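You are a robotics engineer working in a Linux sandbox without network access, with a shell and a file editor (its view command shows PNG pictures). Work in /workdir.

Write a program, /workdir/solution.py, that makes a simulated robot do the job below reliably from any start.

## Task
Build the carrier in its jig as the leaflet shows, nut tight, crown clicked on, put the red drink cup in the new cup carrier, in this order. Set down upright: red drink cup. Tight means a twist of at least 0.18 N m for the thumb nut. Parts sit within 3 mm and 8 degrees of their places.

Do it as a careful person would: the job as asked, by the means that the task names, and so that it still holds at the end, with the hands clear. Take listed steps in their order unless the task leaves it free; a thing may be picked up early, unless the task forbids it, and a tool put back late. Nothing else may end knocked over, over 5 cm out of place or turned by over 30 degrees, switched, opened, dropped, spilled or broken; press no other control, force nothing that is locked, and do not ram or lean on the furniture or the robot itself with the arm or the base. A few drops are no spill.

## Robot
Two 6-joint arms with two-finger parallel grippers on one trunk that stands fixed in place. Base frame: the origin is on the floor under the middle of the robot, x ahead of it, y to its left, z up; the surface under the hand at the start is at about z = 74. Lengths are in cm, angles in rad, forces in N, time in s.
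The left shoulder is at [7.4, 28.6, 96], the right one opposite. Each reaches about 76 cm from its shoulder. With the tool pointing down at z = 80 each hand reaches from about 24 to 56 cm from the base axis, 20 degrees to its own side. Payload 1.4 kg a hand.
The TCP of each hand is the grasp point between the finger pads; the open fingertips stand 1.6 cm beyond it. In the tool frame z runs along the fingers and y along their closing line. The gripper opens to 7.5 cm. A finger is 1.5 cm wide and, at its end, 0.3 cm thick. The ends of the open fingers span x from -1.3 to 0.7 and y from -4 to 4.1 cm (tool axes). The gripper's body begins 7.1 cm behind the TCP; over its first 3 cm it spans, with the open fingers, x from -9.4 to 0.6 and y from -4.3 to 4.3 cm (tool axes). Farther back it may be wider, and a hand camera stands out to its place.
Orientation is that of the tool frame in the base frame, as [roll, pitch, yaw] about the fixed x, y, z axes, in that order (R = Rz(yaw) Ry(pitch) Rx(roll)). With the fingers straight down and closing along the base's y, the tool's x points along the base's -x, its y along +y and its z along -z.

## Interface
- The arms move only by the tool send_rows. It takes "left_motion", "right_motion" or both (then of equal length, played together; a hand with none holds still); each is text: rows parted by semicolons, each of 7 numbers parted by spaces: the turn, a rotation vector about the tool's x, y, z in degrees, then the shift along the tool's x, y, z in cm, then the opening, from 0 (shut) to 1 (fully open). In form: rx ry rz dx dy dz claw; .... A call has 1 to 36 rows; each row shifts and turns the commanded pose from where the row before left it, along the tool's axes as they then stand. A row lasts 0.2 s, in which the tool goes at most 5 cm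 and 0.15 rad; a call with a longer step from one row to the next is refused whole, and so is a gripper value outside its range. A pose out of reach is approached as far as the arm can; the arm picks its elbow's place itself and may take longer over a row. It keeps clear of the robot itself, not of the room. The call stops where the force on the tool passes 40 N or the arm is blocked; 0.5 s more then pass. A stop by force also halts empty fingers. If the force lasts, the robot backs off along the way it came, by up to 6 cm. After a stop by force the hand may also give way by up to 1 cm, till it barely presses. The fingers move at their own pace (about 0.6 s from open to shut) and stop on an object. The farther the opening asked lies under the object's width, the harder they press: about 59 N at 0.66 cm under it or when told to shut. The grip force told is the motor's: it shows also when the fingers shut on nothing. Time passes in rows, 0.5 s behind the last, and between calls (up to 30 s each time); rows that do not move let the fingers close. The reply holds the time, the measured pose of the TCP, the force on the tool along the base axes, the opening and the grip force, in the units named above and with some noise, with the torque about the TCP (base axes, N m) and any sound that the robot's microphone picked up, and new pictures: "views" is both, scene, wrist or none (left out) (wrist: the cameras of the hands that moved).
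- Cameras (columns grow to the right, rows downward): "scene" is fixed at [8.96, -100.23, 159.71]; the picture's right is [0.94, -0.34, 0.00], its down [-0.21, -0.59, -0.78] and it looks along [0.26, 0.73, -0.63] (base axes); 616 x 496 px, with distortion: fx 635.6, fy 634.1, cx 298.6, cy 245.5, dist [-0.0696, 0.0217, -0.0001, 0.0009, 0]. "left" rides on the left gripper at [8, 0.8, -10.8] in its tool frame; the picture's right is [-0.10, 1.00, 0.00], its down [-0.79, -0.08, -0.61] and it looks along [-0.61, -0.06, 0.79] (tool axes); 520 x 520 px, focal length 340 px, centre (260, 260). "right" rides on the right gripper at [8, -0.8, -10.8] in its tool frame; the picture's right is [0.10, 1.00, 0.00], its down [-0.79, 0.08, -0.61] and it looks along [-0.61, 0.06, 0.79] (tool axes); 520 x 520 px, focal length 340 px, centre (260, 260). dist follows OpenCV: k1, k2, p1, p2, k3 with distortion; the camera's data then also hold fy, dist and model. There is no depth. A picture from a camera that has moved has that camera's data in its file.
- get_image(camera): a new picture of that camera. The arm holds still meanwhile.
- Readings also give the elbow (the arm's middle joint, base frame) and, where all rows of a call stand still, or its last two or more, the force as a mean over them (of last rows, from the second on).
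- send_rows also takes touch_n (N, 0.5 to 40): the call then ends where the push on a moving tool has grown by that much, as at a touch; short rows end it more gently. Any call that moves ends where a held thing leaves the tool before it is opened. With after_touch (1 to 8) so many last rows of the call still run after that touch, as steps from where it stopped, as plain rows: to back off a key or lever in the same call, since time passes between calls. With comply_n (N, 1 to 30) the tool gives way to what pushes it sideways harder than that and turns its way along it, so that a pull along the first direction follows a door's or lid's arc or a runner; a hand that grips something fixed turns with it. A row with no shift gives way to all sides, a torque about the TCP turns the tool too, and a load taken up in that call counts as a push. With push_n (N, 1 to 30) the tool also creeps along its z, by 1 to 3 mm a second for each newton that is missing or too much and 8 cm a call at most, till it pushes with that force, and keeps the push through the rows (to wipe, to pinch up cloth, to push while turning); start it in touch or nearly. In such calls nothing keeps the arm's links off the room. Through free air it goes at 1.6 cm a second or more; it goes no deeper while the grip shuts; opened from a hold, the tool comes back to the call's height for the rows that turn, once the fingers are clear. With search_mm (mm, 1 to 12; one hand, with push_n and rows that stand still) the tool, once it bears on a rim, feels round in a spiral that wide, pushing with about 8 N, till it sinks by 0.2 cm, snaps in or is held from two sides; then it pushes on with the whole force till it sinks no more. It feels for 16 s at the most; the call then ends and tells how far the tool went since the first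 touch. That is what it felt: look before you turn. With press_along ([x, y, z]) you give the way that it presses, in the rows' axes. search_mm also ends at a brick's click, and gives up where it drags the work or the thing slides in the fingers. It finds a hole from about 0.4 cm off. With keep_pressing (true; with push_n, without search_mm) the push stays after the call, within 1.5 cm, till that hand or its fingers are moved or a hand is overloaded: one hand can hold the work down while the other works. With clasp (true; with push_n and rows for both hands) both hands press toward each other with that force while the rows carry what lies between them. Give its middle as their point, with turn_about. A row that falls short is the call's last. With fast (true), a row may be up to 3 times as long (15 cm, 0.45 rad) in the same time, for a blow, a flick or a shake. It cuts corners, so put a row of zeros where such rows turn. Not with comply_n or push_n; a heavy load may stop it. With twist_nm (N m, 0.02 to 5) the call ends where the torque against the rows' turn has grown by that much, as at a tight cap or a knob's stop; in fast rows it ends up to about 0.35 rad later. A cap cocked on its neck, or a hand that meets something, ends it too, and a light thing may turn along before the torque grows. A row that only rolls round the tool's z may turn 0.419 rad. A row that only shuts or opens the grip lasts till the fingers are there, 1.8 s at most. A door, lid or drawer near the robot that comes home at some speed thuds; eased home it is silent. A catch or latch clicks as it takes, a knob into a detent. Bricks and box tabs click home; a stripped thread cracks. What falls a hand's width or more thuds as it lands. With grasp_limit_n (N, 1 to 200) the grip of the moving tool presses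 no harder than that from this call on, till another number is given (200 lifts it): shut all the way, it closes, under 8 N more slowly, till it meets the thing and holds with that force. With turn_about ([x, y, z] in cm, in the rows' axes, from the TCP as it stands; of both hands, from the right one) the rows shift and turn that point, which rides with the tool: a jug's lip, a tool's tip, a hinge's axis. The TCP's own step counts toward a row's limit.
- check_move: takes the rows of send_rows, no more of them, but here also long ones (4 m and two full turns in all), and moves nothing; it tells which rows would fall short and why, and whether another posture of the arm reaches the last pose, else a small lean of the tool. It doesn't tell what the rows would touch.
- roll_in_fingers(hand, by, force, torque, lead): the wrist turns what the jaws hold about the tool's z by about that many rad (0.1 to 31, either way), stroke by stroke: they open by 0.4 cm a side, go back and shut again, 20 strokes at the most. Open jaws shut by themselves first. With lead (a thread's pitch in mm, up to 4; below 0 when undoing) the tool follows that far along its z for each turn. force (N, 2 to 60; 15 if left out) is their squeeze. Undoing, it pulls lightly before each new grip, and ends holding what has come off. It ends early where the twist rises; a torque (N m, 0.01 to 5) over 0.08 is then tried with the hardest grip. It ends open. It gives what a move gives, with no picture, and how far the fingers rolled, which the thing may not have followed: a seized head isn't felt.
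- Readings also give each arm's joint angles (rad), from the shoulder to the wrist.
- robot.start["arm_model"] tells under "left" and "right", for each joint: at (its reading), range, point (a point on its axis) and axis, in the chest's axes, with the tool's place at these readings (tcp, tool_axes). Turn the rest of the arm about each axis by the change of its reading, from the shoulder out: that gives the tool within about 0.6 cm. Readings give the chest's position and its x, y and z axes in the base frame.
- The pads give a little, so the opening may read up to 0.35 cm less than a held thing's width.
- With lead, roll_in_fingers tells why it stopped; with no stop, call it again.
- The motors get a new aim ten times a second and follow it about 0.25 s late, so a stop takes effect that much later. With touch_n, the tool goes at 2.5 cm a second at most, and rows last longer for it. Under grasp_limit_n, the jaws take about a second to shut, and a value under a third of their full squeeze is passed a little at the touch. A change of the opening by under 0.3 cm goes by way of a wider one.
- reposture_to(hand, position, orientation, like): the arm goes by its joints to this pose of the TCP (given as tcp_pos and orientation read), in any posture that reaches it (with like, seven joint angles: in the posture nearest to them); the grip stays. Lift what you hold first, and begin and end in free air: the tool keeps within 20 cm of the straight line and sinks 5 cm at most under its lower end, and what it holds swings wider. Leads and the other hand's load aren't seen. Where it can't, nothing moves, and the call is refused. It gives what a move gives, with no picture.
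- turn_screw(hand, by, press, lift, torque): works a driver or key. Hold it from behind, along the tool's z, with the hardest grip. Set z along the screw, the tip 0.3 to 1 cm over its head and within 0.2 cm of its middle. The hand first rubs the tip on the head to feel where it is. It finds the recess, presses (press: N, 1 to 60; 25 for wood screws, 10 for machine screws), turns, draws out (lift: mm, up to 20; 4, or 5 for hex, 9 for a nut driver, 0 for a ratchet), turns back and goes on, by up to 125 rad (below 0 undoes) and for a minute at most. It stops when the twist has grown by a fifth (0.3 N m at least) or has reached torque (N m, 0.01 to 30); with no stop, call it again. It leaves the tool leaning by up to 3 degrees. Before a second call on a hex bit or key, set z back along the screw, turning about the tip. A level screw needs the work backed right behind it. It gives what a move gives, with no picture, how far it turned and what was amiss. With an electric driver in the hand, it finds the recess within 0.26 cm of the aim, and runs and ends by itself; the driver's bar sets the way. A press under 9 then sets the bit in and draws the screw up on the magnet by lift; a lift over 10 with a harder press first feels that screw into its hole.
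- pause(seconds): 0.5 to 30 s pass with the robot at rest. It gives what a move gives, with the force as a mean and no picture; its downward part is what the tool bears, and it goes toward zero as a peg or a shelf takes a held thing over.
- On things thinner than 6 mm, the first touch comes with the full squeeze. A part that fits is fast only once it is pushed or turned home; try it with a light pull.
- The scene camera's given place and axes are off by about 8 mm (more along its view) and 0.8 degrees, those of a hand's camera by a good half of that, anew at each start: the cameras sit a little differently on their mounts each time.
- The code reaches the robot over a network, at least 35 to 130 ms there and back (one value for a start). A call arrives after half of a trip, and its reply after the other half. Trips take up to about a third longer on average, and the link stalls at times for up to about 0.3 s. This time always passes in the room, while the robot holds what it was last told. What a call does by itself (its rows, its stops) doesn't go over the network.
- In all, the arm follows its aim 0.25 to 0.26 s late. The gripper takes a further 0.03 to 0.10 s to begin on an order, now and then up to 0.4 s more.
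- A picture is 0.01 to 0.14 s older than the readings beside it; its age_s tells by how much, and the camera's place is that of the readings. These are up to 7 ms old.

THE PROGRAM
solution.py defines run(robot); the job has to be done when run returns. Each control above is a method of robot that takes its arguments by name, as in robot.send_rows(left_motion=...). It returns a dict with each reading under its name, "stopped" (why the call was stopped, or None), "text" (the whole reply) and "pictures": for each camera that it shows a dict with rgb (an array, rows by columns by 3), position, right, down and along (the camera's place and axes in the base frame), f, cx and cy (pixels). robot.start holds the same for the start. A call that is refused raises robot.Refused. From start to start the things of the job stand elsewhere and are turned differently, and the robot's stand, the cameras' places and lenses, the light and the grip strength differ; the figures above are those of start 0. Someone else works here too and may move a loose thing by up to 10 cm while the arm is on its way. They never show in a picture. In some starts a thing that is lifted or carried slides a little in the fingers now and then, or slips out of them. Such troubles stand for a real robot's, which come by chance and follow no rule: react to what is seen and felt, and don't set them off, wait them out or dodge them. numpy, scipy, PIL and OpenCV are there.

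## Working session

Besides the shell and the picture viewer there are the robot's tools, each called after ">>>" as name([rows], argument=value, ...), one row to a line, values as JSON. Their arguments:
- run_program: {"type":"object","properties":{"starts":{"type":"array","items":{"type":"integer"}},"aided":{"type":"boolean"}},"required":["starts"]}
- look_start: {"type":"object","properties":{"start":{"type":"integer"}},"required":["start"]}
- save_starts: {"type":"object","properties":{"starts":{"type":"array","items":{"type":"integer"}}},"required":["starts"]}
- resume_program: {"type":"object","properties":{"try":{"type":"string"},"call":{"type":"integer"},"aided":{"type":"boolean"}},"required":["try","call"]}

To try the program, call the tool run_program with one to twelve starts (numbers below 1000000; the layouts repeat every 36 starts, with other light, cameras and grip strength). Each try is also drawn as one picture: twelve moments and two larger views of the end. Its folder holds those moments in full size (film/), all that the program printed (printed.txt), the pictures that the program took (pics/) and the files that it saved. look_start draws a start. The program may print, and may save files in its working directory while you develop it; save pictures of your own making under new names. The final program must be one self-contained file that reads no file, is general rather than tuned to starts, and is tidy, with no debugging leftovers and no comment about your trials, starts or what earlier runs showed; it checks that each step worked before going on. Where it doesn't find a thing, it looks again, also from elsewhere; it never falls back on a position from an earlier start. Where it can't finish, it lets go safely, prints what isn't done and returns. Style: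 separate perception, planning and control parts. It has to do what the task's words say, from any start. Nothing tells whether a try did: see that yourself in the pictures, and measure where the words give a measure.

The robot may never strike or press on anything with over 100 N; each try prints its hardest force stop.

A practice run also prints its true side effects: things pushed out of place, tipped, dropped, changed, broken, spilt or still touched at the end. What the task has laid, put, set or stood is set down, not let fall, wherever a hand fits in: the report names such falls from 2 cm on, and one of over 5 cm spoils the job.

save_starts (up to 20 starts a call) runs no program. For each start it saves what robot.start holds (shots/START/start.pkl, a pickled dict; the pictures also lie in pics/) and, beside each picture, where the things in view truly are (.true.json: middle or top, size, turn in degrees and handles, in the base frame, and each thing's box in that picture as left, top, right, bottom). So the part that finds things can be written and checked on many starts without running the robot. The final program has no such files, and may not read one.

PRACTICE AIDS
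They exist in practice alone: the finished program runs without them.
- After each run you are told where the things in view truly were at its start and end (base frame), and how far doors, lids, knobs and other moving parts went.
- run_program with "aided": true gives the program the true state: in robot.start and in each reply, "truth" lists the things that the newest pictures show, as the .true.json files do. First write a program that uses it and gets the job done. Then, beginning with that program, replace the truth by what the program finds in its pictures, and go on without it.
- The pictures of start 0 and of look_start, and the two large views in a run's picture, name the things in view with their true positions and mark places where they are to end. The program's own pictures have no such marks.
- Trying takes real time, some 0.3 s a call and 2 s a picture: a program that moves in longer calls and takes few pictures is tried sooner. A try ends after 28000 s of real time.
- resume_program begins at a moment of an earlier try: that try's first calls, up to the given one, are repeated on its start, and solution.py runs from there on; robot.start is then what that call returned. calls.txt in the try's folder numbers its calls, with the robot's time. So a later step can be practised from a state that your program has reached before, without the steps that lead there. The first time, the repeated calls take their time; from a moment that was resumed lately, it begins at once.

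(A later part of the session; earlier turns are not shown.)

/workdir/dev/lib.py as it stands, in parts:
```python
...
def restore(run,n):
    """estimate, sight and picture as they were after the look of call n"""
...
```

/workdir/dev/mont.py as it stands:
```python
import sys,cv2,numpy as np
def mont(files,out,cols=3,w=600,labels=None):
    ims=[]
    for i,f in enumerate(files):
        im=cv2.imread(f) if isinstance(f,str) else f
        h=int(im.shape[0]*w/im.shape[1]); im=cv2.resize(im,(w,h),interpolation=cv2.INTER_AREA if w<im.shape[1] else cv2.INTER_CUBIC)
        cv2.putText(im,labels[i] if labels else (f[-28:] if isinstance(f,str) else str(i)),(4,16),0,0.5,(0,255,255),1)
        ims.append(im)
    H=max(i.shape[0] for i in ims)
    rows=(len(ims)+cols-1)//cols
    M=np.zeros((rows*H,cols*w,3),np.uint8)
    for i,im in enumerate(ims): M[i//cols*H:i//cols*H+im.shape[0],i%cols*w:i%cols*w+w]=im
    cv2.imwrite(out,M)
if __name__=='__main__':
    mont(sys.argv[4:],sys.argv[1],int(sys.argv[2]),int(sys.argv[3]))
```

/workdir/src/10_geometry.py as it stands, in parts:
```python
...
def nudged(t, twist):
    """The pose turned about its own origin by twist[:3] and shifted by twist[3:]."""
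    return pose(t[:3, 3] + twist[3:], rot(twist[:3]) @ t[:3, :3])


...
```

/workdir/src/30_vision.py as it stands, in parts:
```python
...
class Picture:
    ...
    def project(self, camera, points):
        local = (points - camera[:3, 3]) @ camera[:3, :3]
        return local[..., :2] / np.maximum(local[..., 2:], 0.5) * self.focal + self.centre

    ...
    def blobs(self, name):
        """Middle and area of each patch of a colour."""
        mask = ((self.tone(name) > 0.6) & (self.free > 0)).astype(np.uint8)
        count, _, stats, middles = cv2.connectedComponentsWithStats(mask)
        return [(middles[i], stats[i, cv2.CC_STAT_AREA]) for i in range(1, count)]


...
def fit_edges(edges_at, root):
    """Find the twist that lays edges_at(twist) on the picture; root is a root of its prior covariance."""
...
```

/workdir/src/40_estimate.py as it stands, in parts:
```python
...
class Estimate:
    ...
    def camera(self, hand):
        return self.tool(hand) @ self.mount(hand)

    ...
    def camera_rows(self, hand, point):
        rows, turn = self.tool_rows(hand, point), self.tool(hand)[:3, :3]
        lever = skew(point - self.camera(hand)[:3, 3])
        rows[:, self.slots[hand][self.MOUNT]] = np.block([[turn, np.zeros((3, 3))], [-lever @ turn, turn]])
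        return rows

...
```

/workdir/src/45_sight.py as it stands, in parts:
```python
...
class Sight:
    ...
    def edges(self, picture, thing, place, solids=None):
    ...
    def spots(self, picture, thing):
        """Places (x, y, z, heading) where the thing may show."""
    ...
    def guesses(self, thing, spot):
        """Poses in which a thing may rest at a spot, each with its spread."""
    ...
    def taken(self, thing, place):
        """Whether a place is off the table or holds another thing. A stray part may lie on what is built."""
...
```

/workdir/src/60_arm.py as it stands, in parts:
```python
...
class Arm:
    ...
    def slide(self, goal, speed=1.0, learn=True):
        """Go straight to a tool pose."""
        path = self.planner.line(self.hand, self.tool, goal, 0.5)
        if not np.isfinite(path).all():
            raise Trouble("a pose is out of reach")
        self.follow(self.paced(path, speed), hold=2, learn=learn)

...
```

```bash
cd /workdir; cat src/70_job.py
```

```text
# ======================================================================================
# The job
# ======================================================================================

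@dataclass
class Seat:
    """Where a part belongs on its base, and heights over that: it is free of all from clear on, meets its guide
    at entry, is let go at rest, and counts as put in below home. play is its room to the sides."""
    base: str
    offset: tuple
    clear: float
    entry: float
    rest: float
    home: float
    play: float


SEATS = {
    "sole": Seat("jig", (0, 0, 1.2), 0.8, 0.3, -0.3, 0.22, 0.2),
    "ballast": Seat("sole", (0, 0, 0.4), 4.7, 2.25, -0.2, 0.35, 0.075),
    "magnet 1": Seat("ballast", (0, 2.61, 0), 1.0, 1.0, -0.1, 0.5, 0.05),
    "magnet 2": Seat("ballast", (0, -2.61, 0), 1.0, 1.0, -0.1, 0.5, 0.05),
    "shell": Seat("sole", (0, 0, 0.4), 4.7, 2.45, -0.2, 0.3, 0.04),
    "washer": Seat("sole", (0, 0, 2.9), 2.2, 2.2, 0.4, 0.5, 0.05),
    "nut": Seat("sole", (0, 0, 3.4), 1.7, 1.7, 0.6, 1.2, 0.05),
    "crown": Seat("shell", (0, 0, 2.6), 2.1, 1.4, -0.1, 0.6, 0.09),
    "cup": Seat("crown", (0, 0, 2.6), 1.0, 1.0, -0.2, 0.6, 0.15),
}

# The twist (N m) by which the nut is made tight, over what its free run takes.
TWIST = 0.35

# Points of the table to look at, for the left arm: x, y, the tool's heading and pitch, and the opening.
SURVEY = ((44, 8, -20, 14, 7.5), (28, 6, -25, 4, 4.5), (27, 32, 0, 4, 7.5), (44, 33, 5, 14, 6.0),
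          (60, 36, 8, 25, 7.5), (59, 12, -15, 25, 7.5), (36, 44, 20, 8, 7.5), (53, 46, 20, 22, 7.5))


class Job:
    def __init__(self, robot):
        self.estimate = Estimate(robot.start)
        self.sight, self.planner = Sight(self.estimate), Planner(self.estimate)
        self.arms = {hand: Arm(robot, self.estimate, self.planner, hand) for hand in HANDS}
        self.parked = {hand: False for hand in HANDS}
        self.done, self.mishaps, self.upsets = [], 0, 0

    # ---- looking

    def use(self, hand):
        """The arm, with any other one out of its way."""
        for other, side in zip(HANDS, (1, -1)):
            if other != hand and not self.parked[other]:
                self.arms[other].travel(pose((24, 44 * side, 100), pointing(0.6 * side, 0.1)), speed=4.0)
                self.parked[other] = True
        if hand:
            self.parked[hand] = False
            return self.arms[hand]

    def loose(self, thing):
        """Whether a thing lies about, so that it may be moved unseen."""
        fixed = thing.built or thing.holder or (thing.name == "jig" and self.estimate["sole"].built)
        return thing.pose is not None and not fixed

    def look(self, arm, empty=False, review=None):
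        """Take a picture, follow what is known and look for the rest. Tells which things were at their places."""
        picture = arm.picture()
        seen = self.sight.read(picture, empty)
        if review and review.shape.waist:
            self.sight.review(picture, review)
        for thing, there in seen.items():
            if there is False and self.loose(thing) and thing.misses >= thing.sightings:
                log("lost", thing.name)  #D
                self.estimate.forget(thing)
        for thing in self.estimate.things.values():
            if thing.pose is None or (self.loose(thing) and thing.misses > 1):
                seen[thing] = self.sight.find(picture, thing) or seen.get(thing, False)
        debug_look(self, picture, seen)  #D
        return seen

    def survey(self, things):
        """Look over the table until these things are known."""
        for hand, side in zip(HANDS, (1, -1)):
            for count, (x, y, yaw, pitch, opening) in enumerate(SURVEY):
                missing = [thing for thing in things if thing.pose is None]
                mine = [thing for thing in missing if len(things) == 1 or
                        (thing.name in ("cup", "crown", "nut", "washer", "crown board")) == (hand == "right")]
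                if not mine and (count >= 4 or len(things) == 1):
                    break
                arm, axes = self.use(hand), pointing(side * yaw * DEG, pitch * DEG)
                eye = np.array([x, side * y, TABLE + 1]) - 39 * axes @ [-np.sin(13 * DEG), 0, np.cos(13 * DEG)]
                arm.opening = opening
                with contextlib.suppress(Trouble):
                    arm.travel(pose(eye - axes @ camera_mount(hand)[:3, 3], axes), speed=4.0)
                self.look(arm, empty=True)

    def inspect(self, point, distance, headings=(0, -20, 20, -45, 45)):
        """Look at a point with the hand on its side, or else the other."""
        hands = sorted(HANDS, key=lambda hand: np.linalg.norm(point - self.arms[hand].kinematics.base) + 8 * self.parked[hand])
        for hand in hands:
            view = self.planner.view(hand, point, distance, headings=headings)
            if view is not None:
                arm = self.use(hand)
                arm.opening = FULL_OPENING
                arm.travel(view, speed=4.0)
                return self.look(arm, empty=True)
        return {}

    def locate(self, thing):
        """Make sure that a thing is known: look around where it was, then all over the table."""
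        if self.loose(thing) and thing.misses > 1:
            self.estimate.forget(thing)
        if thing.last is not None:
            for distance, shift, headings in ((30, (0, 0), (0, -20, 20)), (28, (-9, 0), (0, -20, 20)),
                                              (28, (2, 8), (-45, -20)), (28, (2, -8), (45, 20)),
                                              (28, (8, 0), (0, -20, 20)), (23, (0, 0), (-45, 45))):
                if thing.pose is None:
                    self.inspect(np.r_[thing.last[:2, 3] + shift, TABLE + 2], distance, headings)
        if thing.pose is None:
            self.survey([thing])
        if thing.pose is None:
            raise Trouble(f"the {thing.name} is nowhere to be seen")

    def verify(self, thing):
        """Have a close look at a thing, from other sides too if need be; forget it if it does not show."""
        for headings in ((0, -20, 20), (-45, -20), (45, 20)):
            if thing.pose is None or self.inspect(thing.pose[:3, 3], 21 + thing.shape.height, headings).get(thing):
                return
        if thing.pose is not None:
            self.estimate.forget(thing)

    def watch(self, arm, thing):
        """Look at a held thing, which may have slid in the fingers."""
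        for slack in (0.1, 1.0, 2.5, 5.0):
            if arm.width < 0.2:
                break
            self.estimate.loosen(thing, slack * np.array([3 * DEG, 4 * DEG, 3 * DEG, 0.15, 0.04, 0.25]))
            if self.look(arm).get(thing) is not False:
                return
        raise Trouble(f"the {thing.name} has slipped")

    # ---- where parts belong

    def seat(self, thing):
        seat = SEATS[thing.name]
        if self.estimate[seat.base].pose is None:
            raise Trouble(f"the {seat.base} is not where it was")
        return self.estimate[seat.base].pose @ pose(seat.offset)

    def offset(self, thing):
        """From the thing's seat to the thing."""
        return self.estimate.place(thing)[:3, 3] - self.seat(thing)[:3, 3]

    def seated(self, thing):
        if thing.pose is None:
            return False
        seat, shape, miss = SEATS[thing.name], thing.shape, inverse(self.seat(thing)) @ thing.pose
        turn = abs(wrap(heading(miss), shape.period)) if shape.period else 0
        log("  seated?", thing.name, miss[:3, 3] * 10, lean(miss) / DEG, turn / DEG)  #D
        return (np.hypot(*miss[:2, 3]) < seat.play + 0.2 and turn < 7 * DEG and lean(miss) < 12 * DEG
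                and -0.5 < miss[2, 3] + shape.radius * lean(miss) < seat.home)

    def tie(self, thing):
        """Take in that a thing sits on its seat."""
        seat, parts = SEATS[thing.name], [0, 1, 3, 4, 5]
        spread = np.array([0.3 * DEG, 0.3 * DEG, 0, 0.6 * seat.play, 0.6 * seat.play, 0.02])
        change = np.r_[np.cross(thing.pose[:3, 2], self.seat(thing)[:3, 2]), -self.offset(thing)]
        self.estimate.impose(self.estimate.relative_rows(thing, self.estimate[seat.base])[parts], change[parts], spread[parts])

    # ---- picking up and setting down

    def pick(self, thing, move):
        arm, grip, estimate = self.use(move.hand), move.grip, self.estimate
        planned = thing.pose

        def goal(rise):
            return shifted(spun(thing.pose, move.lift_spin) @ grip.tool, rise * Z)

        def confirm(empty=False, review=None):
            there = self.look(arm, empty, review).get(thing)
            if there is False and thing.pose is not None:
                there = self.look(arm).get(thing)
            if there is False and thing.pose is not None:
                estimate.forget(thing)
            if thing.pose is None or gap(thing.pose, planned) > 1.5 or thing.pose[:3, 2] @ planned[:3, 2] < 0.95 or \
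                    abs(thing.pose[2, 3] - planned[2, 3]) > 1.0 or thing.sightings < 2:
                raise Trouble(f"the {thing.name} is not as it was")
            return there

        over = apply(thing.pose, thing.shape.points)[:, 2].max() - apply(goal(0), TIP)[2]
        arm.opening = max(grip.approach, 4.5)
        arm.travel(self.planner.raised(arm.hand, goal(over), 6))
        confirm(empty=True, review=thing)
        arm.opening = grip.approach
        arm.slide(goal(over + 3), speed=1.5)
        shown = confirm(review=thing)
        arm.slide(goal(over + 1.1))
        if not (confirm() or shown):
            estimate.forget(thing)
            raise Trouble(f"the {thing.name} does not show under the hand")
        arm.creep(goal(over + 0.2), TIP, 0.2)
        arm.slide(goal(-0.1), speed=0.5, learn=False)
        for _ in range(2):
            if arm.miss(goal(0), TIP)[2] > 0.12:
                arm.push(-2 * Z)
        confirm()
        log("before grip", arm.miss(goal(0), TIP) * 10, arm.force)  #D
        estimate.hand_over(thing, arm.hand)
        arm.grip(0)
        log("gripped", arm.width, arm.force)  #D
        if abs(arm.width - grip.width) > min(0.4, 0.55 * grip.width):
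            estimate.forget(thing)
            raise Trouble(f"the fingers missed the {thing.name}")
        estimate.loosen(thing, [2 * DEG, 1 * DEG, 2 * DEG, 0.06, 0.25, 0.04])
        touch = apply(spun(np.eye(4), move.lift_spin) @ grip.tool, TIP)
        rows = np.zeros((1, len(estimate.covariance)))
        rows[0, thing.slots] = np.r_[np.cross(thing.pose[:3, :3] @ touch, Y), Y]
        estimate.impose(rows, -apply(thing.pose, touch)[1:2], [0.04 if grip.width > 1 else 0.1], wary=False)
        self.look(arm)
        arm.slide(shifted(arm.tool, 2.5 * Z), speed=0.8)
        self.watch(arm, thing)

    def holding(self, thing, move, place, rise):
        """The tool's pose at which the held thing is level and by rise over a place."""
        turn = heading(spun(place, move.set_spin) @ move.grip.tool @ thing.pose)
        if thing.shape.period:
            turn -= wrap(turn - heading(place), thing.shape.period)
        return pose(place[:3, 3] + rise * Z, rot(turn * Z)) @ inverse(thing.pose)

    def insert(self, thing, move):
        """Bring a held part over its seat, lower it until it goes in, and let go."""
        arm, seat, estimate = self.arms[move.hand], SEATS[thing.name], self.estimate

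        def goal(rise, aside=0.0):
            return shifted(self.holding(thing, move, self.seat(thing), rise), aside)

        def press(rise, aside=0.0):
            arm.slide(goal(rise, aside), speed=0.4, learn=False)
            estimate.jostle(0.08, 0.4 * DEG)
            self.watch(arm, thing)
            log("pressed", self.offset(thing) * 10, arm.force)  #D
            return self.offset(thing)[2]

        arm.travel(self.planner.raised(arm.hand, goal(seat.clear + 1.0), 2.5), speed=1.5 if thing.name == "cup" else 2.5)
        self.watch(arm, thing)
        arm.slide(goal(seat.clear + 1.0))
        self.watch(arm, thing)
        debug_mark(self, "over " + thing.name, move)  #D
        for attempt in range(10):
            inward = unit((arm.kinematics.base - self.seat(thing)[:3, 3]) * [1, 1, 0])
            aside = (0.3 * seat.play + 0.04) * np.sqrt(attempt) * rot(2.4 * (attempt - 1) * Z) @ inward
            if attempt or seat.clear > seat.entry:
                arm.slide(goal(seat.entry + 1.1, aside), speed=0.7)
                self.watch(arm, thing)
            fingers = apply(goal(max(seat.rest, 0) + 0.4), gripper_points(arm.hand, arm.width))
            if self.planner.clearance(fingers) < -0.3:
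                raise Trouble(f"the {thing.name} sits badly in the fingers")
            arm.creep(goal(seat.entry + 0.25, aside), thing.pose[:3, 3], 0.5 * seat.play + 0.06)
            log("hover", self.offset(thing) * 10, arm.force)  #D
            if press(max(seat.entry - 0.9, seat.rest), aside) < max(seat.entry - 0.4, 0.19):
                break
        else:
            raise Trouble(f"the {thing.name} does not go in")
        if seat.entry - 0.9 > seat.rest:
            press(seat.rest)
        thing.built = True
        estimate.jostle(0.06, 0.3 * DEG)
        if not self.release(arm, thing, move.grip.release):
            self.verify(thing)

    def release(self, arm, thing, opening, falls=False):
        """Let go and rise over the thing. True if it is then seen at its place."""
        self.estimate.hand_over(thing, None)
        self.estimate.loosen(thing, [1.5 * DEG] * 3 + [0.08, 0.08, 0.4])
        arm.grip(opening)
        over = apply(thing.pose, thing.shape.points)[:, 2].max() - apply(arm.tool, TIP)[2]
        arm.slide(shifted(arm.tool, (over + 1.5) * Z), speed=0.8)
        arm.opening = FULL_OPENING
        arm.slide(self.planner.raised(arm.hand, arm.tool, 6 if falls else 2), speed=0.8)
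        if falls:
            self.estimate.forget(thing)
        return self.look(arm).get(thing)

    def set_down(self, thing, tool, falls=False):
        """Put a held thing on the table, with the tool at this pose. falls: it will settle otherwise than it is held."""
        arm = self.arms[thing.holder]
        arm.travel(shifted(tool, 2.0 * Z), speed=1.5 if thing.name == "cup" else 2.5)
        self.look(arm)
        if not arm.touch_down(shifted(tool, (TABLE - apply(tool @ thing.pose, thing.shape.points)[:, 2].min()) * Z)):
            raise Trouble(f"nothing bears the {thing.name}")
        self.release(arm, thing, arm.width + 1.4, falls)

    def recover(self):
        """After a mishap: set down what a hand still holds, and lift the hands clear."""
        self.upsets += 1
        for arm in self.arms.values():
            thing = self.estimate.load(arm.hand)
            if thing:
                arm.grip(0)
            if thing and arm.width > 0.2:
                arm.slide(self.planner.raised(arm.hand, arm.tool, 3), speed=0.8)
                tool = self.planner.aside(thing)
                if tool is not None and self.upsets < 4:
                    self.set_down(thing, tool, falls=True)
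                    continue
                arm.touch_down(arm.tool, beyond=arm.tool[2, 3] - TABLE)
            if thing:
                self.estimate.forget(thing)
            if not self.parked[arm.hand]:
                arm.grip(min(arm.width + 1.2, FULL_OPENING))
                arm.slide(self.planner.raised(arm.hand, arm.tool, 6))
        self.upsets = 0

    # ---- the steps

    def mount(self, thing):
        """One go at bringing a part to its seat or nearer to that. True once it is seen to sit there."""
        self.locate(self.estimate["jig"])
        self.locate(thing)
        if not thing.built and self.seated(thing):
            self.verify(thing)
        if thing.pose is not None and not self.seated(thing):
            thing.built = False
            self.carry(thing)
        thing.built = self.seated(thing)
        if thing.built and thing.name not in ("nut", "crown"):
            self.tie(thing)
        return thing.built

    def carry(self, thing):
        """Take a part to its seat; one that has toppled or is badly placed for that, first to another place on the table."""
        if thing.shape.waist and lean(thing.pose) > 25 * DEG:
            move, tool = self.planner.tumble(thing)
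            if move is None:
                self.estimate.forget(thing)
                raise Trouble(f"no grip stands the {thing.name} up")
            log("flip", move.hand, lean(thing.pose) / DEG, lean(tool @ inverse(move.grip.tool)) / DEG, tool[:3, 3])  #D
            self.pick(thing, move)
            return self.set_down(thing, tool, falls=True)
        goal = shifted(self.seat(thing), max(SEATS[thing.name].rest, 0) * Z)
        moves = self.planner.moves(thing, thing.pose, goal)
        direct = moves[min(self.mishaps // 2, len(moves) - 1)] if moves else None
        if direct is None or direct.cost > 6:
            cost, move, place = self.planner.relay(thing, goal)
            if move and (direct is None or cost < direct.cost):
                log("relay", move.hand, place[:3, 3], cost, direct and direct.cost)  #D
                self.pick(thing, move)
                return self.set_down(thing, self.holding(thing, move, place, 0))
        if direct is None:
            self.estimate.forget(thing)
            raise Trouble(f"no grip brings the {thing.name} to its place")
        log("move", thing.name, direct.hand, direct.cost, np.arccos(-direct.grip.tool[2, 2]) / DEG)  #D
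        self.pick(thing, direct)
        self.insert(thing, direct)

    def busy(self):
        return next((hand for hand in HANDS if not self.parked[hand]), None)

    def tighten(self, nut):
        """Run the nut down stroke by stroke; turn slowly near its seat, until the twist has grown by TWIST."""
        debug_mark(self, "tighten")  #D
        move = self.planner.stroke(self.seat(nut), 0.4, self.busy())
        arm, estimate, idle, heights = self.use(move.hand), self.estimate, [], []
        log("stroke", move.hand, move.cost, np.arccos(-move.grip.tool[2, 2]) / DEG, (move.lift_spin - move.set_spin) / DEG)  #D

        def goal(spin, rise=0.0):
            return pose(nut.pose[:3, 3] + rise * Z, rot(spin * Z)) @ move.grip.tool

        def turn(first, last):
            stalled = len(heights) > 4 and heights[-5] - heights[-1] < 0.05 and heights[-1] > 0.3
            spins = np.linspace(first, last, int(abs(first - last) / (7 * DEG)) + 2)[1:]
            tools = np.array([goal(spin, -0.5 if stalled else -0.1) for spin in spins])
            arm.follow(estimate.readings(arm.hand, tools), hold=1, learn=False)
            return arm.torque[2] - (np.median(idle) if len(idle) > 2 else 0.08)

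        arm.opening = move.grip.approach
        arm.travel(goal(move.lift_spin, 2.5))
        self.look(arm)
        twist = 0.0
        while twist < TWIST:
            if len(heights) > 60:
                raise Trouble("the nut does not get tight")
            arm.slide(goal(move.lift_spin), speed=3.5)
            estimate.loosen(nut, [0.3 * DEG] * 3 + [0.03, 0.03, 0.05])
            estimate.jostle(0.1, 0.3 * DEG)
            self.look(arm)
            if nut.misses > 3:
                estimate.forget(nut)
                raise Trouble("the nut is not on the stud")
            for _ in range(2):
                if np.linalg.norm(arm.miss(goal(move.lift_spin), TIP)) > 0.18:
                    arm.step(goal(move.lift_spin))
            heights.append(self.offset(nut)[2])
            near = heights[-1] < 0.2 or (heights[-1] < 0.35 and twist > 0.12)
            arm.grip(0, 200 if near else 20)
            log("stroke", self.offset(nut) * 10, arm.width, arm.force)  #D
            if abs(arm.width - move.grip.width) > 0.5:
                raise Trouble("the fingers missed the nut")
            if near:
                spin, twist, loaded = move.lift_spin, 0.0, 0.0
                while spin > move.set_spin and loaded < 20 * DEG and twist < TWIST:
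                    step = 8 * DEG if twist < 0.07 else max((TWIST - twist) / 8, 1.5 * DEG)
                    twist, spin, loaded = turn(spin, spin - step), spin - step, loaded + step * (twist >= 0.07)
                    log("  twist", spin / DEG, twist, (arm.aim - arm.joints)[5] / DEG, arm.width)  #D
            else:
                twist = min(turn(move.lift_spin, move.set_spin), 0.9 * TWIST)
                idle.append(arm.torque[2])
                log("  twist", twist)  #D
                if twist > 0.15 and heights[-1] > 0.35:
                    turn(move.set_spin, move.lift_spin)
            arm.grip(move.grip.release)
        arm.slide(shifted(arm.tool, 3.5 * Z))
        there = self.look(arm).get(nut)
        log("tight", self.offset(nut) * 10)  #D
        return there is not False and self.offset(nut)[2] < 0.3

    def click(self, crown):
        """Press the crown home with the shut fingertips on the floor of its pocket. True if it has snapped in."""
        debug_mark(self, "click")  #D
        move = self.planner.stroke(self.seat(crown), 2.6, self.busy())
        arm, spin = self.use(move.hand), (move.lift_spin + move.set_spin) / 2

        def goal(rise):
            return pose(crown.pose[:3, 3] + rise * Z, rot(spin * Z)) @ move.grip.tool

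        def snapped():
            return any("snap" in sound or "click" in sound for sound in arm.sounds)

        arm.opening, arm.sounds = 0, []
        arm.travel(goal(2.5))
        self.look(arm)
        arm.slide(goal(-0.3), speed=0.6, learn=False)
        aim = arm.aim
        for count in range(6):
            arm.push(-5 * Z)
            log("push", arm.force, (arm.tool - goal(0))[:3, 3] * 10)  #D
            if count and snapped():
                break
        arm.send([arm.aim + share * (aim - arm.aim) for share in (0.25, 0.5, 0.75, 1)])
        arm.slide(goal(2.5))
        arm.opening = FULL_OPENING
        self.estimate.loosen(crown, [2 * DEG, 2 * DEG, 0, 0.1, 0.1, 0.3])
        self.estimate.jostle(0.08, 0.4 * DEG)
        self.look(arm)
        log("clicked", self.offset(crown) * 10, lean(crown.pose) / DEG)  #D
        home = self.seated(crown) and (snapped() or self.offset(crown)[2] < 0.08)
        if home:
            self.tie(crown)
        return home

    def fit(self, thing):
        """Mount a part and make it fast, with fresh tries after mishaps."""
        finish, self.mishaps = {"nut": self.tighten, "crown": self.click}.get(thing.name), 0
        why, upset = f"the {thing.name} does not stay in its place", False
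        for _ in range(16):
            try:
                if upset:
                    self.recover()
                upset = False
                if self.mount(thing) and (finish is None or finish(thing)):
                    return
            except (Trouble, np.linalg.LinAlgError) as trouble:
                log("TROUBLE", trouble)  #D
                why, upset, self.mishaps = str(trouble), True, self.mishaps + 1
        raise Trouble(why)

    def build(self):
        for name in list(SEATS)[len(self.done):]:
            debug_mark(self, name)  #D
            self.fit(self.estimate[name])
            self.done.append(name)

    def withdraw(self):
        """Leave the hands empty and clear of the work."""
        for _ in range(6):
            try:
                if any(map(self.estimate.load, HANDS)) or self.mishaps:
                    self.recover()
                return self.use(None)
            except Trouble:
                self.mishaps += 1


def run(robot):
    job = Job(robot)
    try:
        job.survey(list(job.estimate.things.values()))
        job.build()
    except Trouble as trouble:
        print(f"Not done: {', '.join(name for name in SEATS if name not in job.done)} ({trouble}).")
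    job.withdraw()
```

```bash
cd /workdir; ls dev runs shots 2>/dev/null | head -120; cat dev/lib.py dev/sum.sh dev/lg.sh dev/ov.py dev/sub.py dev/build.py
```

```text
dev:
SAVE
__pycache__
a.txt
b.txt
build.py
c_ballast.png
c_crown.png
c_cup.png
c_jig.png
c_magnet.png
c_nut.png
c_shell.png
c_sole.png
c_washer.png
cal1.pkl
cal1.py
cal2.pkl
cal2.py
cal3.py
cal4.py
cal_nut.py
calib.py
cfg.json
ex.py
exp_control.py
fing.py
fit0.py
hooks.py
joints.py
kin0.py
lg.sh
lib.py
m1.png
m2.png
mont.py
ov.py
raw.py
scr
shape0.pkl
shape0.py
shape1.py
shape2.py
shapes_p.py
src_017
steps.py
steps2.py
sub.py
sum.sh
t_att.py
t_bias.py
t_flip.py
t_near.py
t_orient.py
t_plan.py
t_plan2.py
t_sole.py
t_stat.py
t_survey.py
tab.py
why.py
zo.py
zoom.py

runs:
002_start1
004_start6
005_start0
006_start5
007_start18
007_start25
007_start26
007_start3
007_start30
007_start33
007_start4
007_start9
008_start0
008_start1
008_start3
008_start4
009_start0
009_start1
010_start0
010_start1
010_start11
010_start5
011_start0
011_start1
011_start11
011_start5
012_start1
013_start1
014_start0
014_start1
014_start3
014_start5
015_start0
016_start0
017_start0
017_start1
017_start11
017_start5
018_start1
019_start1
020_start18
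020_start30
021_start18
021_start26
021_start3
021_start30
022_start10
022_start18
022_start25
022_start26
022_start3
022_start31
022_start33
022_start4
023_start18
import sys,glob,time; sys.path.insert(0,'/workdir/dev')
import ex,kin0
from mont import mont
for _f in sorted(glob.glob('/workdir/src/[0-9]*.py')): exec(compile(open(_f).read(),_f,'exec'))
np.set_printoptions(precision=2,suppress=True,linewidth=170)
def overlay(S,pic,things=None,z=1):
    E=S.estimate;im=cv2.resize(pic.rgb[...,::-1].copy(),None,fx=z,fy=z,interpolation=cv2.INTER_CUBIC)
    for t in things or E.known():
        if t.pose is None: continue
        e=S.edges(pic,t,E.place(t))
        if len(e.points)<1: continue
        o,c=e.measure(2.0)
        for u,ok in zip(e.pixels,(abs(o)<1.1)&(c>.3)):
            cv2.circle(im,tuple(np.round(((u+.5)*z-.5)*4).astype(int)),4,(255,0,255) if ok else (255,255,0),-1,cv2.LINE_AA,2)
    return im
TN={'carrier jig':'jig','carrier sole':'sole','ballast weight':'ballast','sensor magnet':'magnet','carrier shell':'shell','washer':'washer','thumb nut':'nut','carrier crown':'crown','red drink cup':'cup','crown parts board':'crown board','sole parts board':'sole board'}
def terr(t,place,truth):
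    c=[x for x in truth if TN.get(x['name'])==t.name.rstrip(' 12')]
    if not c: return None
    m=apply(place,[.8 if t.name=='sole' else 0,0,t.shape.height/2+(.4 if t.name=='crown board' else 0)])
    x=min(c,key=lambda x:np.linalg.norm(m-x['centre']))
    return np.r_[m-x['centre'],wrap(heading(place)-(x['yaw']+90)*DEG,t.shape.period)/DEG if t.shape.period else 0,lean(place)/DEG-x['tilt']]
import pickle,functools
def log(*a): pass
@functools.lru_cache(4)
def rec(run): return ex.load(run)
def restore(run,n):
    """estimate, sight and picture as they were after the look of call n"""
    L=rec(run);ck=sorted(glob.glob(f'/workdir/runs/{run}/ck_*.pkl'));c=pickle.load(open(ck[0],'rb')) if ck else None
    st=c['start'] if c else L[0][2];off=0
    if 'arm_model' not in L[0][2] or L[0][2]['clock']>0.01: off=int(open(f'/workdir/runs/{run}/n0').read())
    S=pickle.load(open(f'/workdir/runs/{run}/ov/{n:04d}.pkl','rb'));E=Estimate(st);vars(E).update(S['est'])
    for k,t in E.things.items(): vars(t).update(S['thing '+k])
    d=L[n-off][2];h,p=list(d['pictures'].items())[0];pic=Picture(p,h,d[h+'_width']);pic.mask_gripper(E.mount(h));pic.mask_deck(E.camera(h))
    return E,Sight(E),pic,d
def looks(run): return [int(f[-8:-4]) for f in sorted(glob.glob(f'/workdir/runs/{run}/ov/*.pkl'))]
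def zoomed(S,pic,t,size=480,pad=1.25,gain=1):
    E=S.estimate;P=E.place(t);cam=E.camera(pic.hand);u=pic.project(cam,apply(P,t.shape.points))
    c=(u.min(0)+u.max(0))/2;r=(u.max(0)-u.min(0)).max()/2*pad+4;z=size/2/r
    M=np.array([[z,0,size/2-z*c[0]],[0,z,size/2-z*c[1]]])
    im=cv2.warpAffine(np.clip(pic.rgb[...,::-1]*float(gain),0,255).astype(np.uint8),M,(size,size),flags=cv2.INTER_CUBIC)
    e=S.edges(pic,t,P)
    if len(e.points):
        o,cl=e.measure(2.0)
        for p,ok in zip(e.pixels@M[:,:2].T+M[:,2],(abs(o)<1.1)&(cl>.3)): cv2.circle(im,tuple(np.round(p*4).astype(int)),5,(255,0,255) if ok else (255,255,0),-1,cv2.LINE_AA,2)
    return im
for d in /workdir/runs/$1_start${2:-*}; do echo "## ${d##*/}"; awk '
/=====/ && !/over/ {printf "%s%s| %s %s ", (h>1?"x" h " ":""), q, $1, substr($3,1,4); h=0; q=""}
/ hover /{h++}
/ move /{printf "%s ", substr($(NF-2),1,1) int($NF)}
/ seated\? /{s=$0; sub(/.*\[/,"",s); sub(/\]/,"",s); n=split(s,a," "); q=sprintf("(%.1f %.1f %.0f) ",sqrt(a[1]^2+a[2]^2),a[3],a[4])}
/ tight /{s=$0; sub(/.*\[/,"",s); sub(/\]/,"",s); n=split(s,a," "); printf "z%.1f ",a[3]}
/SOUND/{s=$0; gsub(/.*: .|.}/,"",s); printf "<%s %s> ", $1, s; next}
/TROUBLE|lost|relay|Error|END|flip|NOTE/ && !/lost (sole|crown) board/{s=$0; gsub(/ +/," ",s); sub(/TROUBLE (the )?/,"!",s); printf "{%s} ", substr(s,2,80)}
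END{print q}' $d/log.txt; done
# lg.sh run start from to
awk -v a=$3 -v b=$4 '$1>=a && $1<=b' /workdir/runs/$1_start$2/log.txt | grep -v "${5:-settle\|orient}" | sed 's/look \(.\) .*| [a-z 12]* true/\1 T/; s/ y[-0-9.]* t/ t/g' | tr -s ' ' | sed 's/\[ /[/g; s/ \]/]/g' | cut -c1-110
import sys,glob
from mont import mont
run=sys.argv[1];a=sys.argv[2:]
fs=sorted(glob.glob(f'/workdir/runs/{run}/ov/*.jpg'));n=lambda f:int(f[-8:-4])
sel=[]
for x in a:
    if '-' in x: lo,hi=map(int,x.split('-'));sel+=[f for f in fs if lo<=n(f)<=hi]
    else: sel+=[f for f in fs if n(f)==int(x)]
c=min(len(sel),4 if len(sel)>6 or len(sel)==4 else 3)
mont(sel,'/workdir/dev/m1.png',c,520 if c<4 else 480,[str(n(f)) for f in sel])
def sub(p,*pairs):
    p='/workdir/'+p;s=open(p).read()
    for a,b in zip(pairs[::2],pairs[1::2]):
        assert s.count(a)==1,(s.count(a),a[:80])
        s=s.replace(a,b)
    open(p,'w').write(s)
def cut(p,a,b,new):
    p='/workdir/'+p;s=open(p).read()
    assert s.count(a)==1,(s.count(a),a)
    i=s.index(a);j=s.index(b,i+1) if b else len(s)
    open(p,'w').write(s[:i]+new+s[j:])
import glob,sys,json
src=''.join(open(f).read() for f in sorted(glob.glob('/workdir/src/[0-9]*.py')))
if 'final' in sys.argv:
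    src=''.join(l for l in src.splitlines(True) if not l.rstrip().endswith('#D'))
else:
    src+=open('/workdir/dev/hooks.py').read()
    json.dump(dict(a.split('=') for a in sys.argv[1:] if '=' in a),open('/workdir/dev/cfg.json','w'))
compile(src,'solution.py','exec')
open('/workdir/solution.py','w').write(src)
```

```bash
cd /workdir; bash dev/sum.sh 022 26 | tail -40; ls runs/022_start26 | head -30
```

```text
## 022_start26
| 28 sole l33 (0.1 0.3 0) | 72 ball {72 relay left [40.26 -8. 74. ] 4.98 None} r7 (0.2 0.1 1) | 137 magn r23 (1.2 2.0 1) | 179 magn {179 relay left [40.11 -2. 74. ] 2.46 7.82} r2 (1.0 1.4 2) | 250 shel l28 (2.1 0.1 0) | 302 wash r23 (1.1 1.5 0) | 345 nut r23 (0.8 7.4 0) | 387 tigh {408 !fingers missed the nut} (1.1 6.9 0) | 410 tigh z0.5 | 673 crow r19 {686 !crown is not as it was} r19 x2 (0.3 1.4 0) | 741 clic <744 snap> (0.2 0.2 0) | 749 cup {783 !cup is nowhere to be seen} {819 !cup is nowhere to be seen} {855 !cup is nowhere to be seen} {891 !cup is nowhere to be seen} {927 !cup is nowhere to be seen} {963 !cup is nowhere to be seen} {999 !cup is nowhere to be seen} {035 !cup is nowhere to be seen} {071 !cup is nowhere to be seen} {107 !cup is nowhere to be seen} {143 !cup is nowhere to be seen} {179 !cup is nowhere to be seen} {215 !cup is nowhere to be seen} {251 !cup is nowhere to be seen} {287 !cup is nowhere to be seen} {323 !cup is nowhere to be seen} {326 END clock 2333 real 2767} 
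calls.txt
ck_0028_sole.pkl
ck_0050_over_sole.pkl
ck_0072_ballast.pkl
ck_0123_over_ballast.pkl
ck_0137_magnet_1.pkl
ck_0157_over_magnet_1.pkl
ck_0179_magnet_2.pkl
ck_0228_over_magnet_2.pkl
ck_0250_shell.pkl
ck_0278_over_shell.pkl
ck_0302_washer.pkl
ck_0323_over_washer.pkl
ck_0345_nut.pkl
ck_0365_over_nut.pkl
ck_0387_tighten.pkl
ck_0410_tighten.pkl
ck_0673_crown.pkl
ck_0708_over_crown.pkl
ck_0741_click.pkl
ck_0749_cup.pkl
film
film.png
log.txt
ov
pics
printed.txt
rec.pkl
solution.py
```

```bash
cd /workdir; cat dev/hooks.py; cd dev; python3 ov.py 022_start26 750-784; ls ../runs/022_start26/ov | sed -n 1,16p | tr '\n' ' '
```

```text
# ---------------- development hooks ----------------
import sys, os, json, pickle, time, traceback, copy
sys.path.insert(0, '/workdir/dev')
import ex
np.set_printoptions(precision=2, suppress=True, linewidth=200)
_D = dict(n=0, t0=time.time(), robot=None, truth={})
_cut = 0
_LOG = open('log.txt', 'w')
TN={'carrier jig':'jig','carrier sole':'sole','ballast weight':'ballast','sensor magnet':'magnet','carrier shell':'shell','washer':'washer','thumb nut':'nut','carrier crown':'crown','red drink cup':'cup','crown parts board':'crown board','sole parts board':'sole board'}
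def log(*a):
    a = [round(float(x), 2) if isinstance(x, (float, np.floating)) else x for x in a]
    print(f"{_D['n']:4d}", *a, file=_LOG, flush=True)
class _Rec(ex.Rec):
    def save(s, n, k, r):
        if n != 'start': _D['n'] += 1
        ex.Rec.save(s, n, k, r)
        snd = {a: b for a, b in r.items() if 'sound' in a or 'hear' in a}
        if snd: log('SOUND', snd)
def _overlay(S, pic):
    E = S.estimate; im = pic.rgb[..., ::-1].copy()
    for t in E.known():
        e = S.edges(pic, t, E.place(t))
        if len(e.points) < 1: continue
        o, c = e.measure(2.0)
        for u, ok in zip(e.pixels, (abs(o) < 1.1) & (c > .3)):
            cv2.circle(im, tuple(np.round(u * 4).astype(int)), 3, (255, 0, 255) if ok else (255, 255, 0), -1, cv2.LINE_AA, 2)
    return im
def debug_look(job, picture, seen):
    os.makedirs('ov', exist_ok=True)
    cv2.imwrite(f"ov/{_D['n']:04d}.jpg", _overlay(job.sight, picture)[:420])
    E = job.estimate; out = ''
    tr = _D['robot'].last.get('truth') or []
    if isinstance(tr, dict): tr = [x for v in tr.values() for x in (v if isinstance(v, list) else [v])]
    for x in tr:
        if x['name'] == 'carrier jig': _D['jig'] = np.array(x['centre']) * [1, 1, 0] + [0, 0, 74]
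    f = _D.get('focus')
    if f and f in E.things and E[f].pose is not None and 'jig' in _D and E['jig'].pose is not None:
        t = E[f]; P = E.place(t); m = apply(P, [.8 if f == 'sole' else 0, 0, t.shape.height / 2]) - E['jig'].pose[:3, 3]
        c = [x for x in tr if TN.get(x['name']) == f.rstrip(' 12')]
        if c:
            x = min(c, key=lambda x: np.linalg.norm(m + _D['jig'] - x['centre']))
            out = f"| {f} true {np.array(x['centre']) - _D['jig']} y{x['yaw'] + 90} t{x['tilt']} est {m} y{(heading(P) - heading(E['jig'].pose)) / DEG:.1f} t{lean(P) / DEG:.1f}"
    log('  look', picture.hand[0], ' '.join(('' if v else '-') + t.name.replace(' ', '')[:3] + t.name[-1] * (' ' in t.name) for t, v in seen.items() if v is not None and t.pose is not None), out)
    if os.path.exists('/workdir/dev/SAVE'): pickle.dump(_state(job), open(f"ov/{_D['n']:04d}.pkl", 'wb'))
def _plain(v):
    if isinstance(v, dict): return all(_plain(k) and _plain(x) for k, x in v.items())
    if isinstance(v, (list, tuple, set)): return all(map(_plain, v))
    return v is None or isinstance(v, (np.ndarray, np.generic, float, int, str, bool))
def _objs(job):
    return dict(job=job, est=job.estimate, sight=job.sight, plan=job.planner, **{'arm ' + h: a for h, a in job.arms.items()}, **{'thing ' + n: t for n, t in job.estimate.things.items()})
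def _state(job):
    return {k: {a: copy.deepcopy(v) for a, v in vars(o).items() if _plain(v) and a != 'reply'} for k, o in _objs(job).items()}
def debug_mark(job, name, move=None):
    log('=====', name, f"clock {_D['robot'].last['clock']:.0f} real {time.time() - _D['t0']:.0f}")
    if name in job.estimate.things: _D['focus'] = name
    if name in ('tighten', 'click'): _D['focus'] = dict(tighten='nut', click='crown')[name]
    m = move and dict(vars(move), grip=dict(vars(move.grip)))
    pickle.dump(dict(state=_state(job), n=_D['n'], start=_D['start'], name=name, move=m, focus=_D.get('focus'), jig=_D.get('jig')), open(f"ck_{_D['n']:04d}_{name.replace(' ', '_')}.pkl", 'wb'))
    stop = _D['cfg'].get('stop')
    if stop and name == stop: raise SystemExit
_run = run
def run(robot):
    cfg = _D['cfg'] = json.load(open('/workdir/dev/cfg.json'))
    robot = _D['robot'] = _Rec(robot)
    try:
        if 'arm_model' in robot.start and robot.start['clock'] < 0.01:
            _D['start'] = {k: v for k, v in robot.start.items() if k != 'pictures'}
            if cfg.get('script'): exec(open(cfg['script']).read(), dict(globals(), job=Job(robot), robot=robot))
            else: _run(robot)
        else:
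            ck = pickle.load(open(cfg['ck'], 'rb')); _D['n'] = ck['n']; open('n0', 'w').write(str(ck['n'])); _D['focus'] = ck['focus']
            if ck['jig'] is not None: _D['jig'] = ck['jig']
            robot.start = _D['start'] = ck['start']; job = Job(robot)
            for k, o in _objs(job).items(): vars(o).update(ck['state'][k])
            for a in job.arms.values(): a.reply = robot.last
            move = ck['move'] and Move(**dict(ck['move'], grip=Grip(**ck['move']['grip'])))
            if cfg.get('script'): exec(open(cfg['script']).read(), dict(globals(), job=job, move=move, robot=robot))
            else: job.build(); job.withdraw()
    except SystemExit: pass
    except Exception as e:
        log(traceback.format_exc()); print('EXC', repr(e)[:200])
    log('END', f"clock {robot.last['clock']:.0f} real {time.time() - _D['t0']:.0f}")
0005.jpg 0005.pkl 0007.jpg 0007.pkl 0009.jpg 0009.pkl 0011.jpg 0011.pkl 0014.jpg 0014.pkl 0016.jpg 0016.pkl 0018.jpg 0018.pkl 0020.jpg 0020.pkl 
```

View /workdir/dev/m1.png

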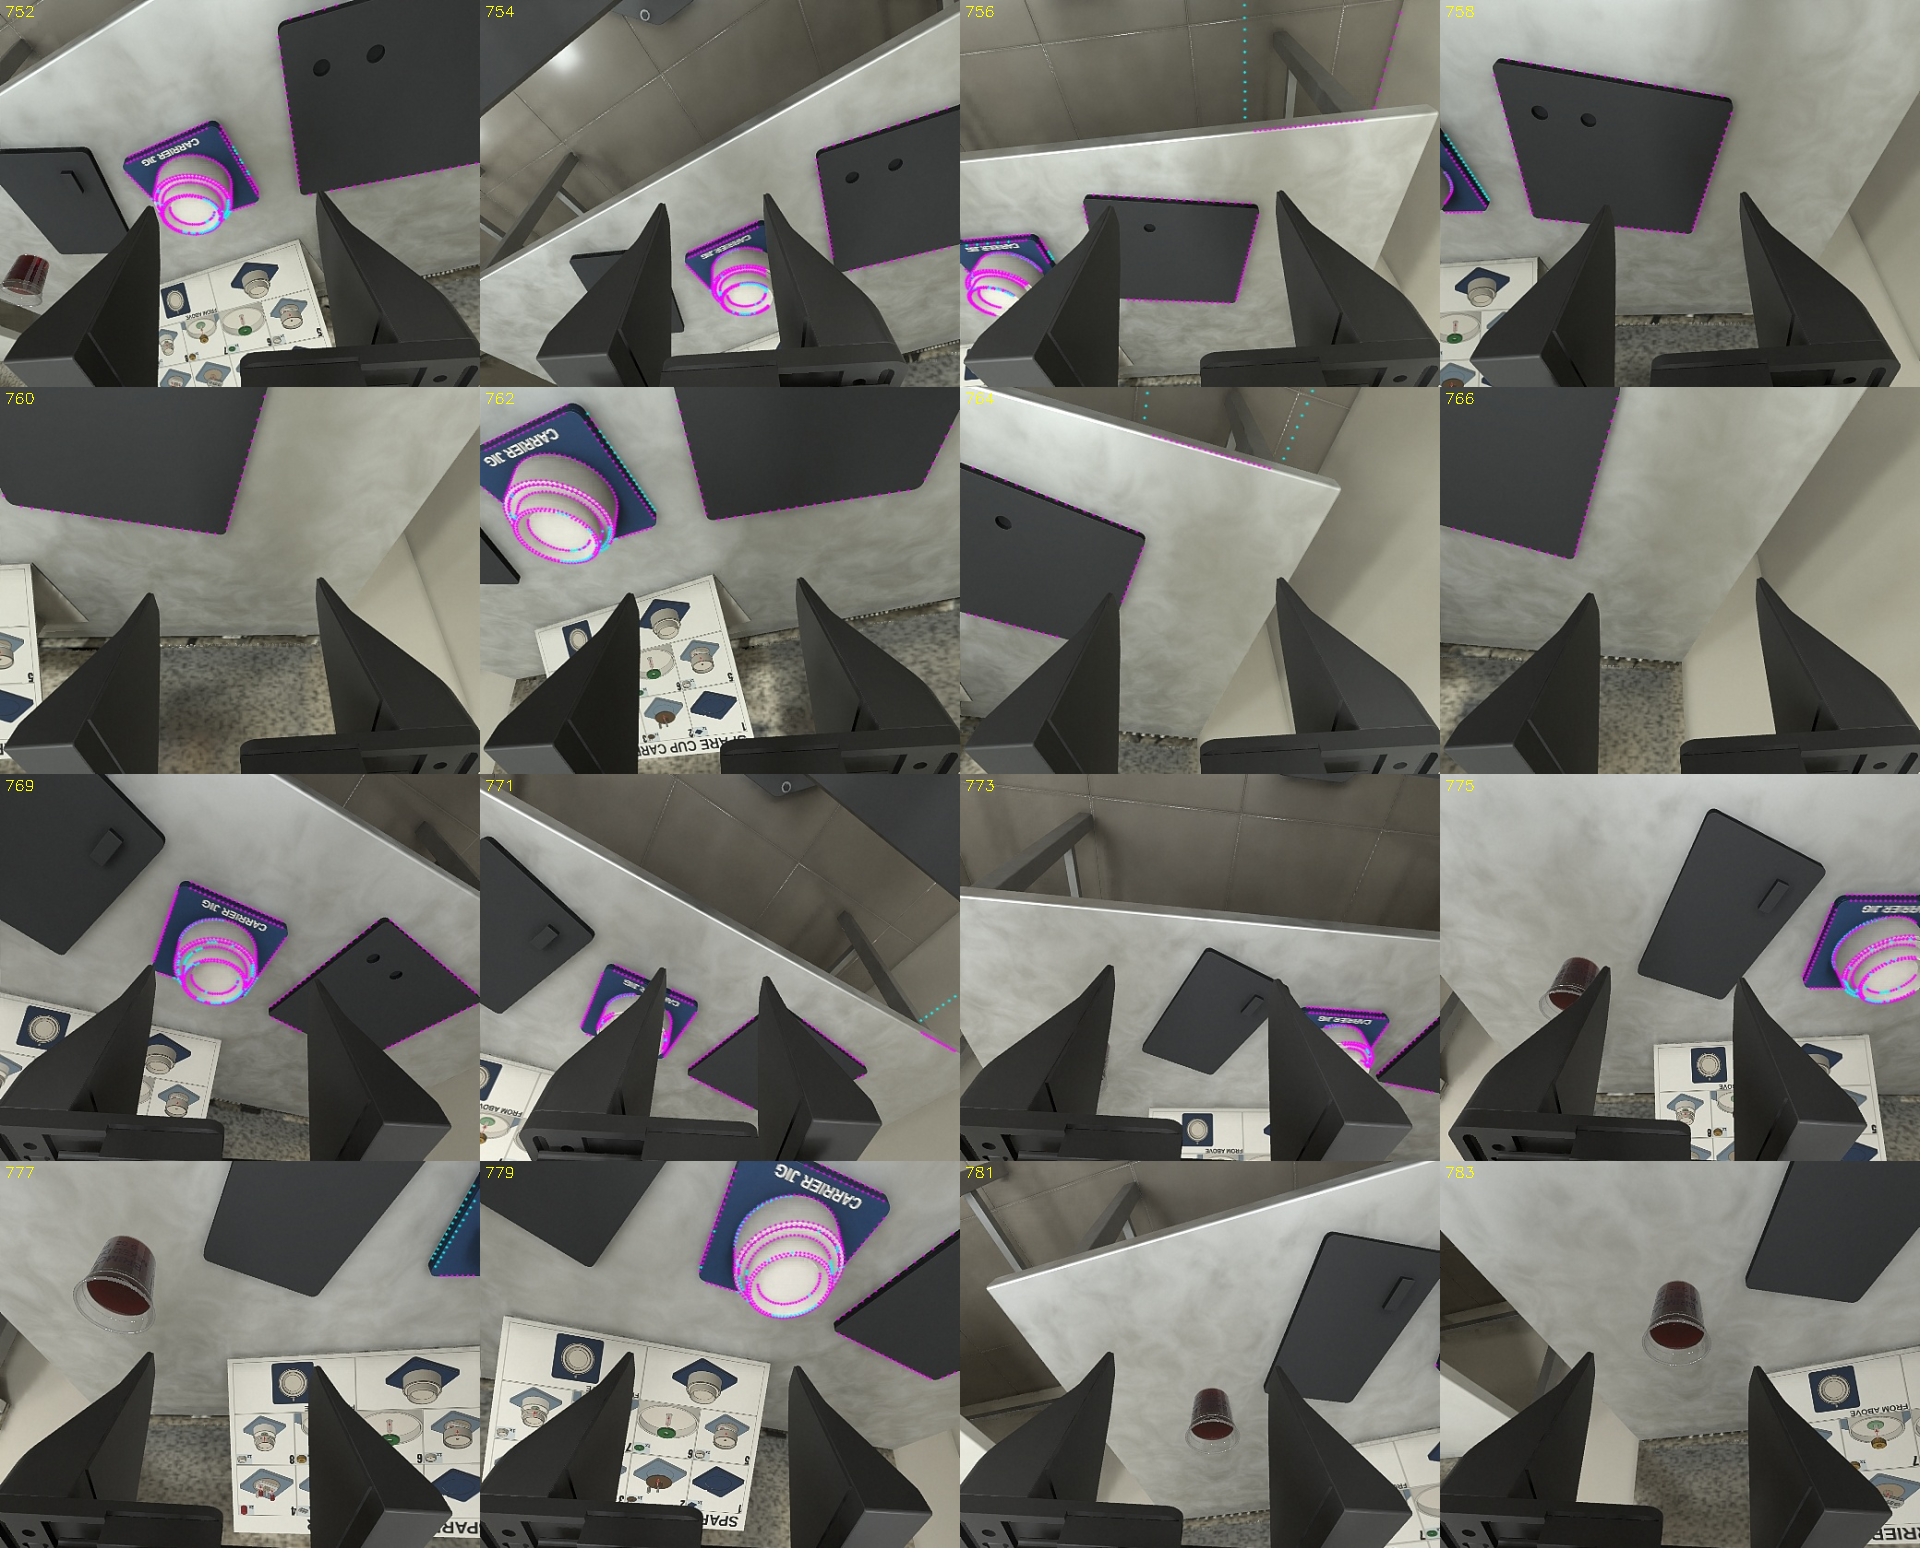

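```bash
cd /workdir/dev; cat > t_cup.py <<'EOF'
from lib import *
run=sys.argv[1]
for n in map(int,sys.argv[2:]):
    E,S,pic,d=restore(run,n);t=E['cup']
    tr=[x for x in d['truth'] if 'cup' in x['name']] if isinstance(d.get('truth'),list) else None
    print(n,'truth',tr and tr[0]['centre'],'blobs',[(p.round(),a) for p,a in pic.blobs('red') if a>20])
    sp=S.spots(pic,t);print('  spots',np.array(sp))
    for s in sp:
        for place,spread in S.guesses(t,s):
            hand=pic.hand;sight,slide=place[:3,3]-E.camera(hand)[:3,3],np.eye(6)
            slide[3:,3:]=np.outer(sight/min(sight[2],-0.3*np.linalg.norm(sight)),Z)
            doubt=E.doubt(E.camera_rows(hand,place[:3,3]))+np.diag(spread**2)
            doubt=slide@doubt@slide.T+np.diag(spread**2*[0,0,0,1,1,0])
            fit=fit_edges(lambda tw:S.edges(pic,t,nudged(place,tw)),np.linalg.cholesky(doubt))
            print('   taken',S.taken(t,place),fit and (round(fit.support,2),round(fit.surprise,1),round(fit.share,2),nudged(place,fit.twist)[:3,3]))
    if tr:
        u=pic.project(E.camera(pic.hand),np.array(tr[0]['centre'])).astype(int)
        sl=np.s_[max(u[1]-60,0):u[1]+60,max(u[0]-60,0):u[0]+60]
        print('  red',np.percentile(pic.red[sl],[50,90,97,99]),'blue',np.percentile(pic.blue[sl],[1,10,50,90]))
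EOF
python3 t_cup.py 022_start26 777 781 783
```

```text
777 truth [59.9, -47.0, 78.1] blobs [(array([139., 160.]), np.int32(50))]
  spots []
  red [0.01 0.37 0.55 0.59] blue [-0.09 -0.06 -0.03 -0.01]
781 truth [59.9, -47.0, 78.1] blobs []
  spots []
  red [0.01 0.1  0.4  0.52] blue [-0.08 -0.04 -0.03 -0.02]
783 truth [59.9, -47.0, 78.1] blobs [(array([241., 192.]), np.int32(34)), (array([263., 196.]), np.int32(61))]
  spots []
  red [0.01 0.2  0.53 0.59] blue [-0.09 -0.04 -0.02 -0.01]
```

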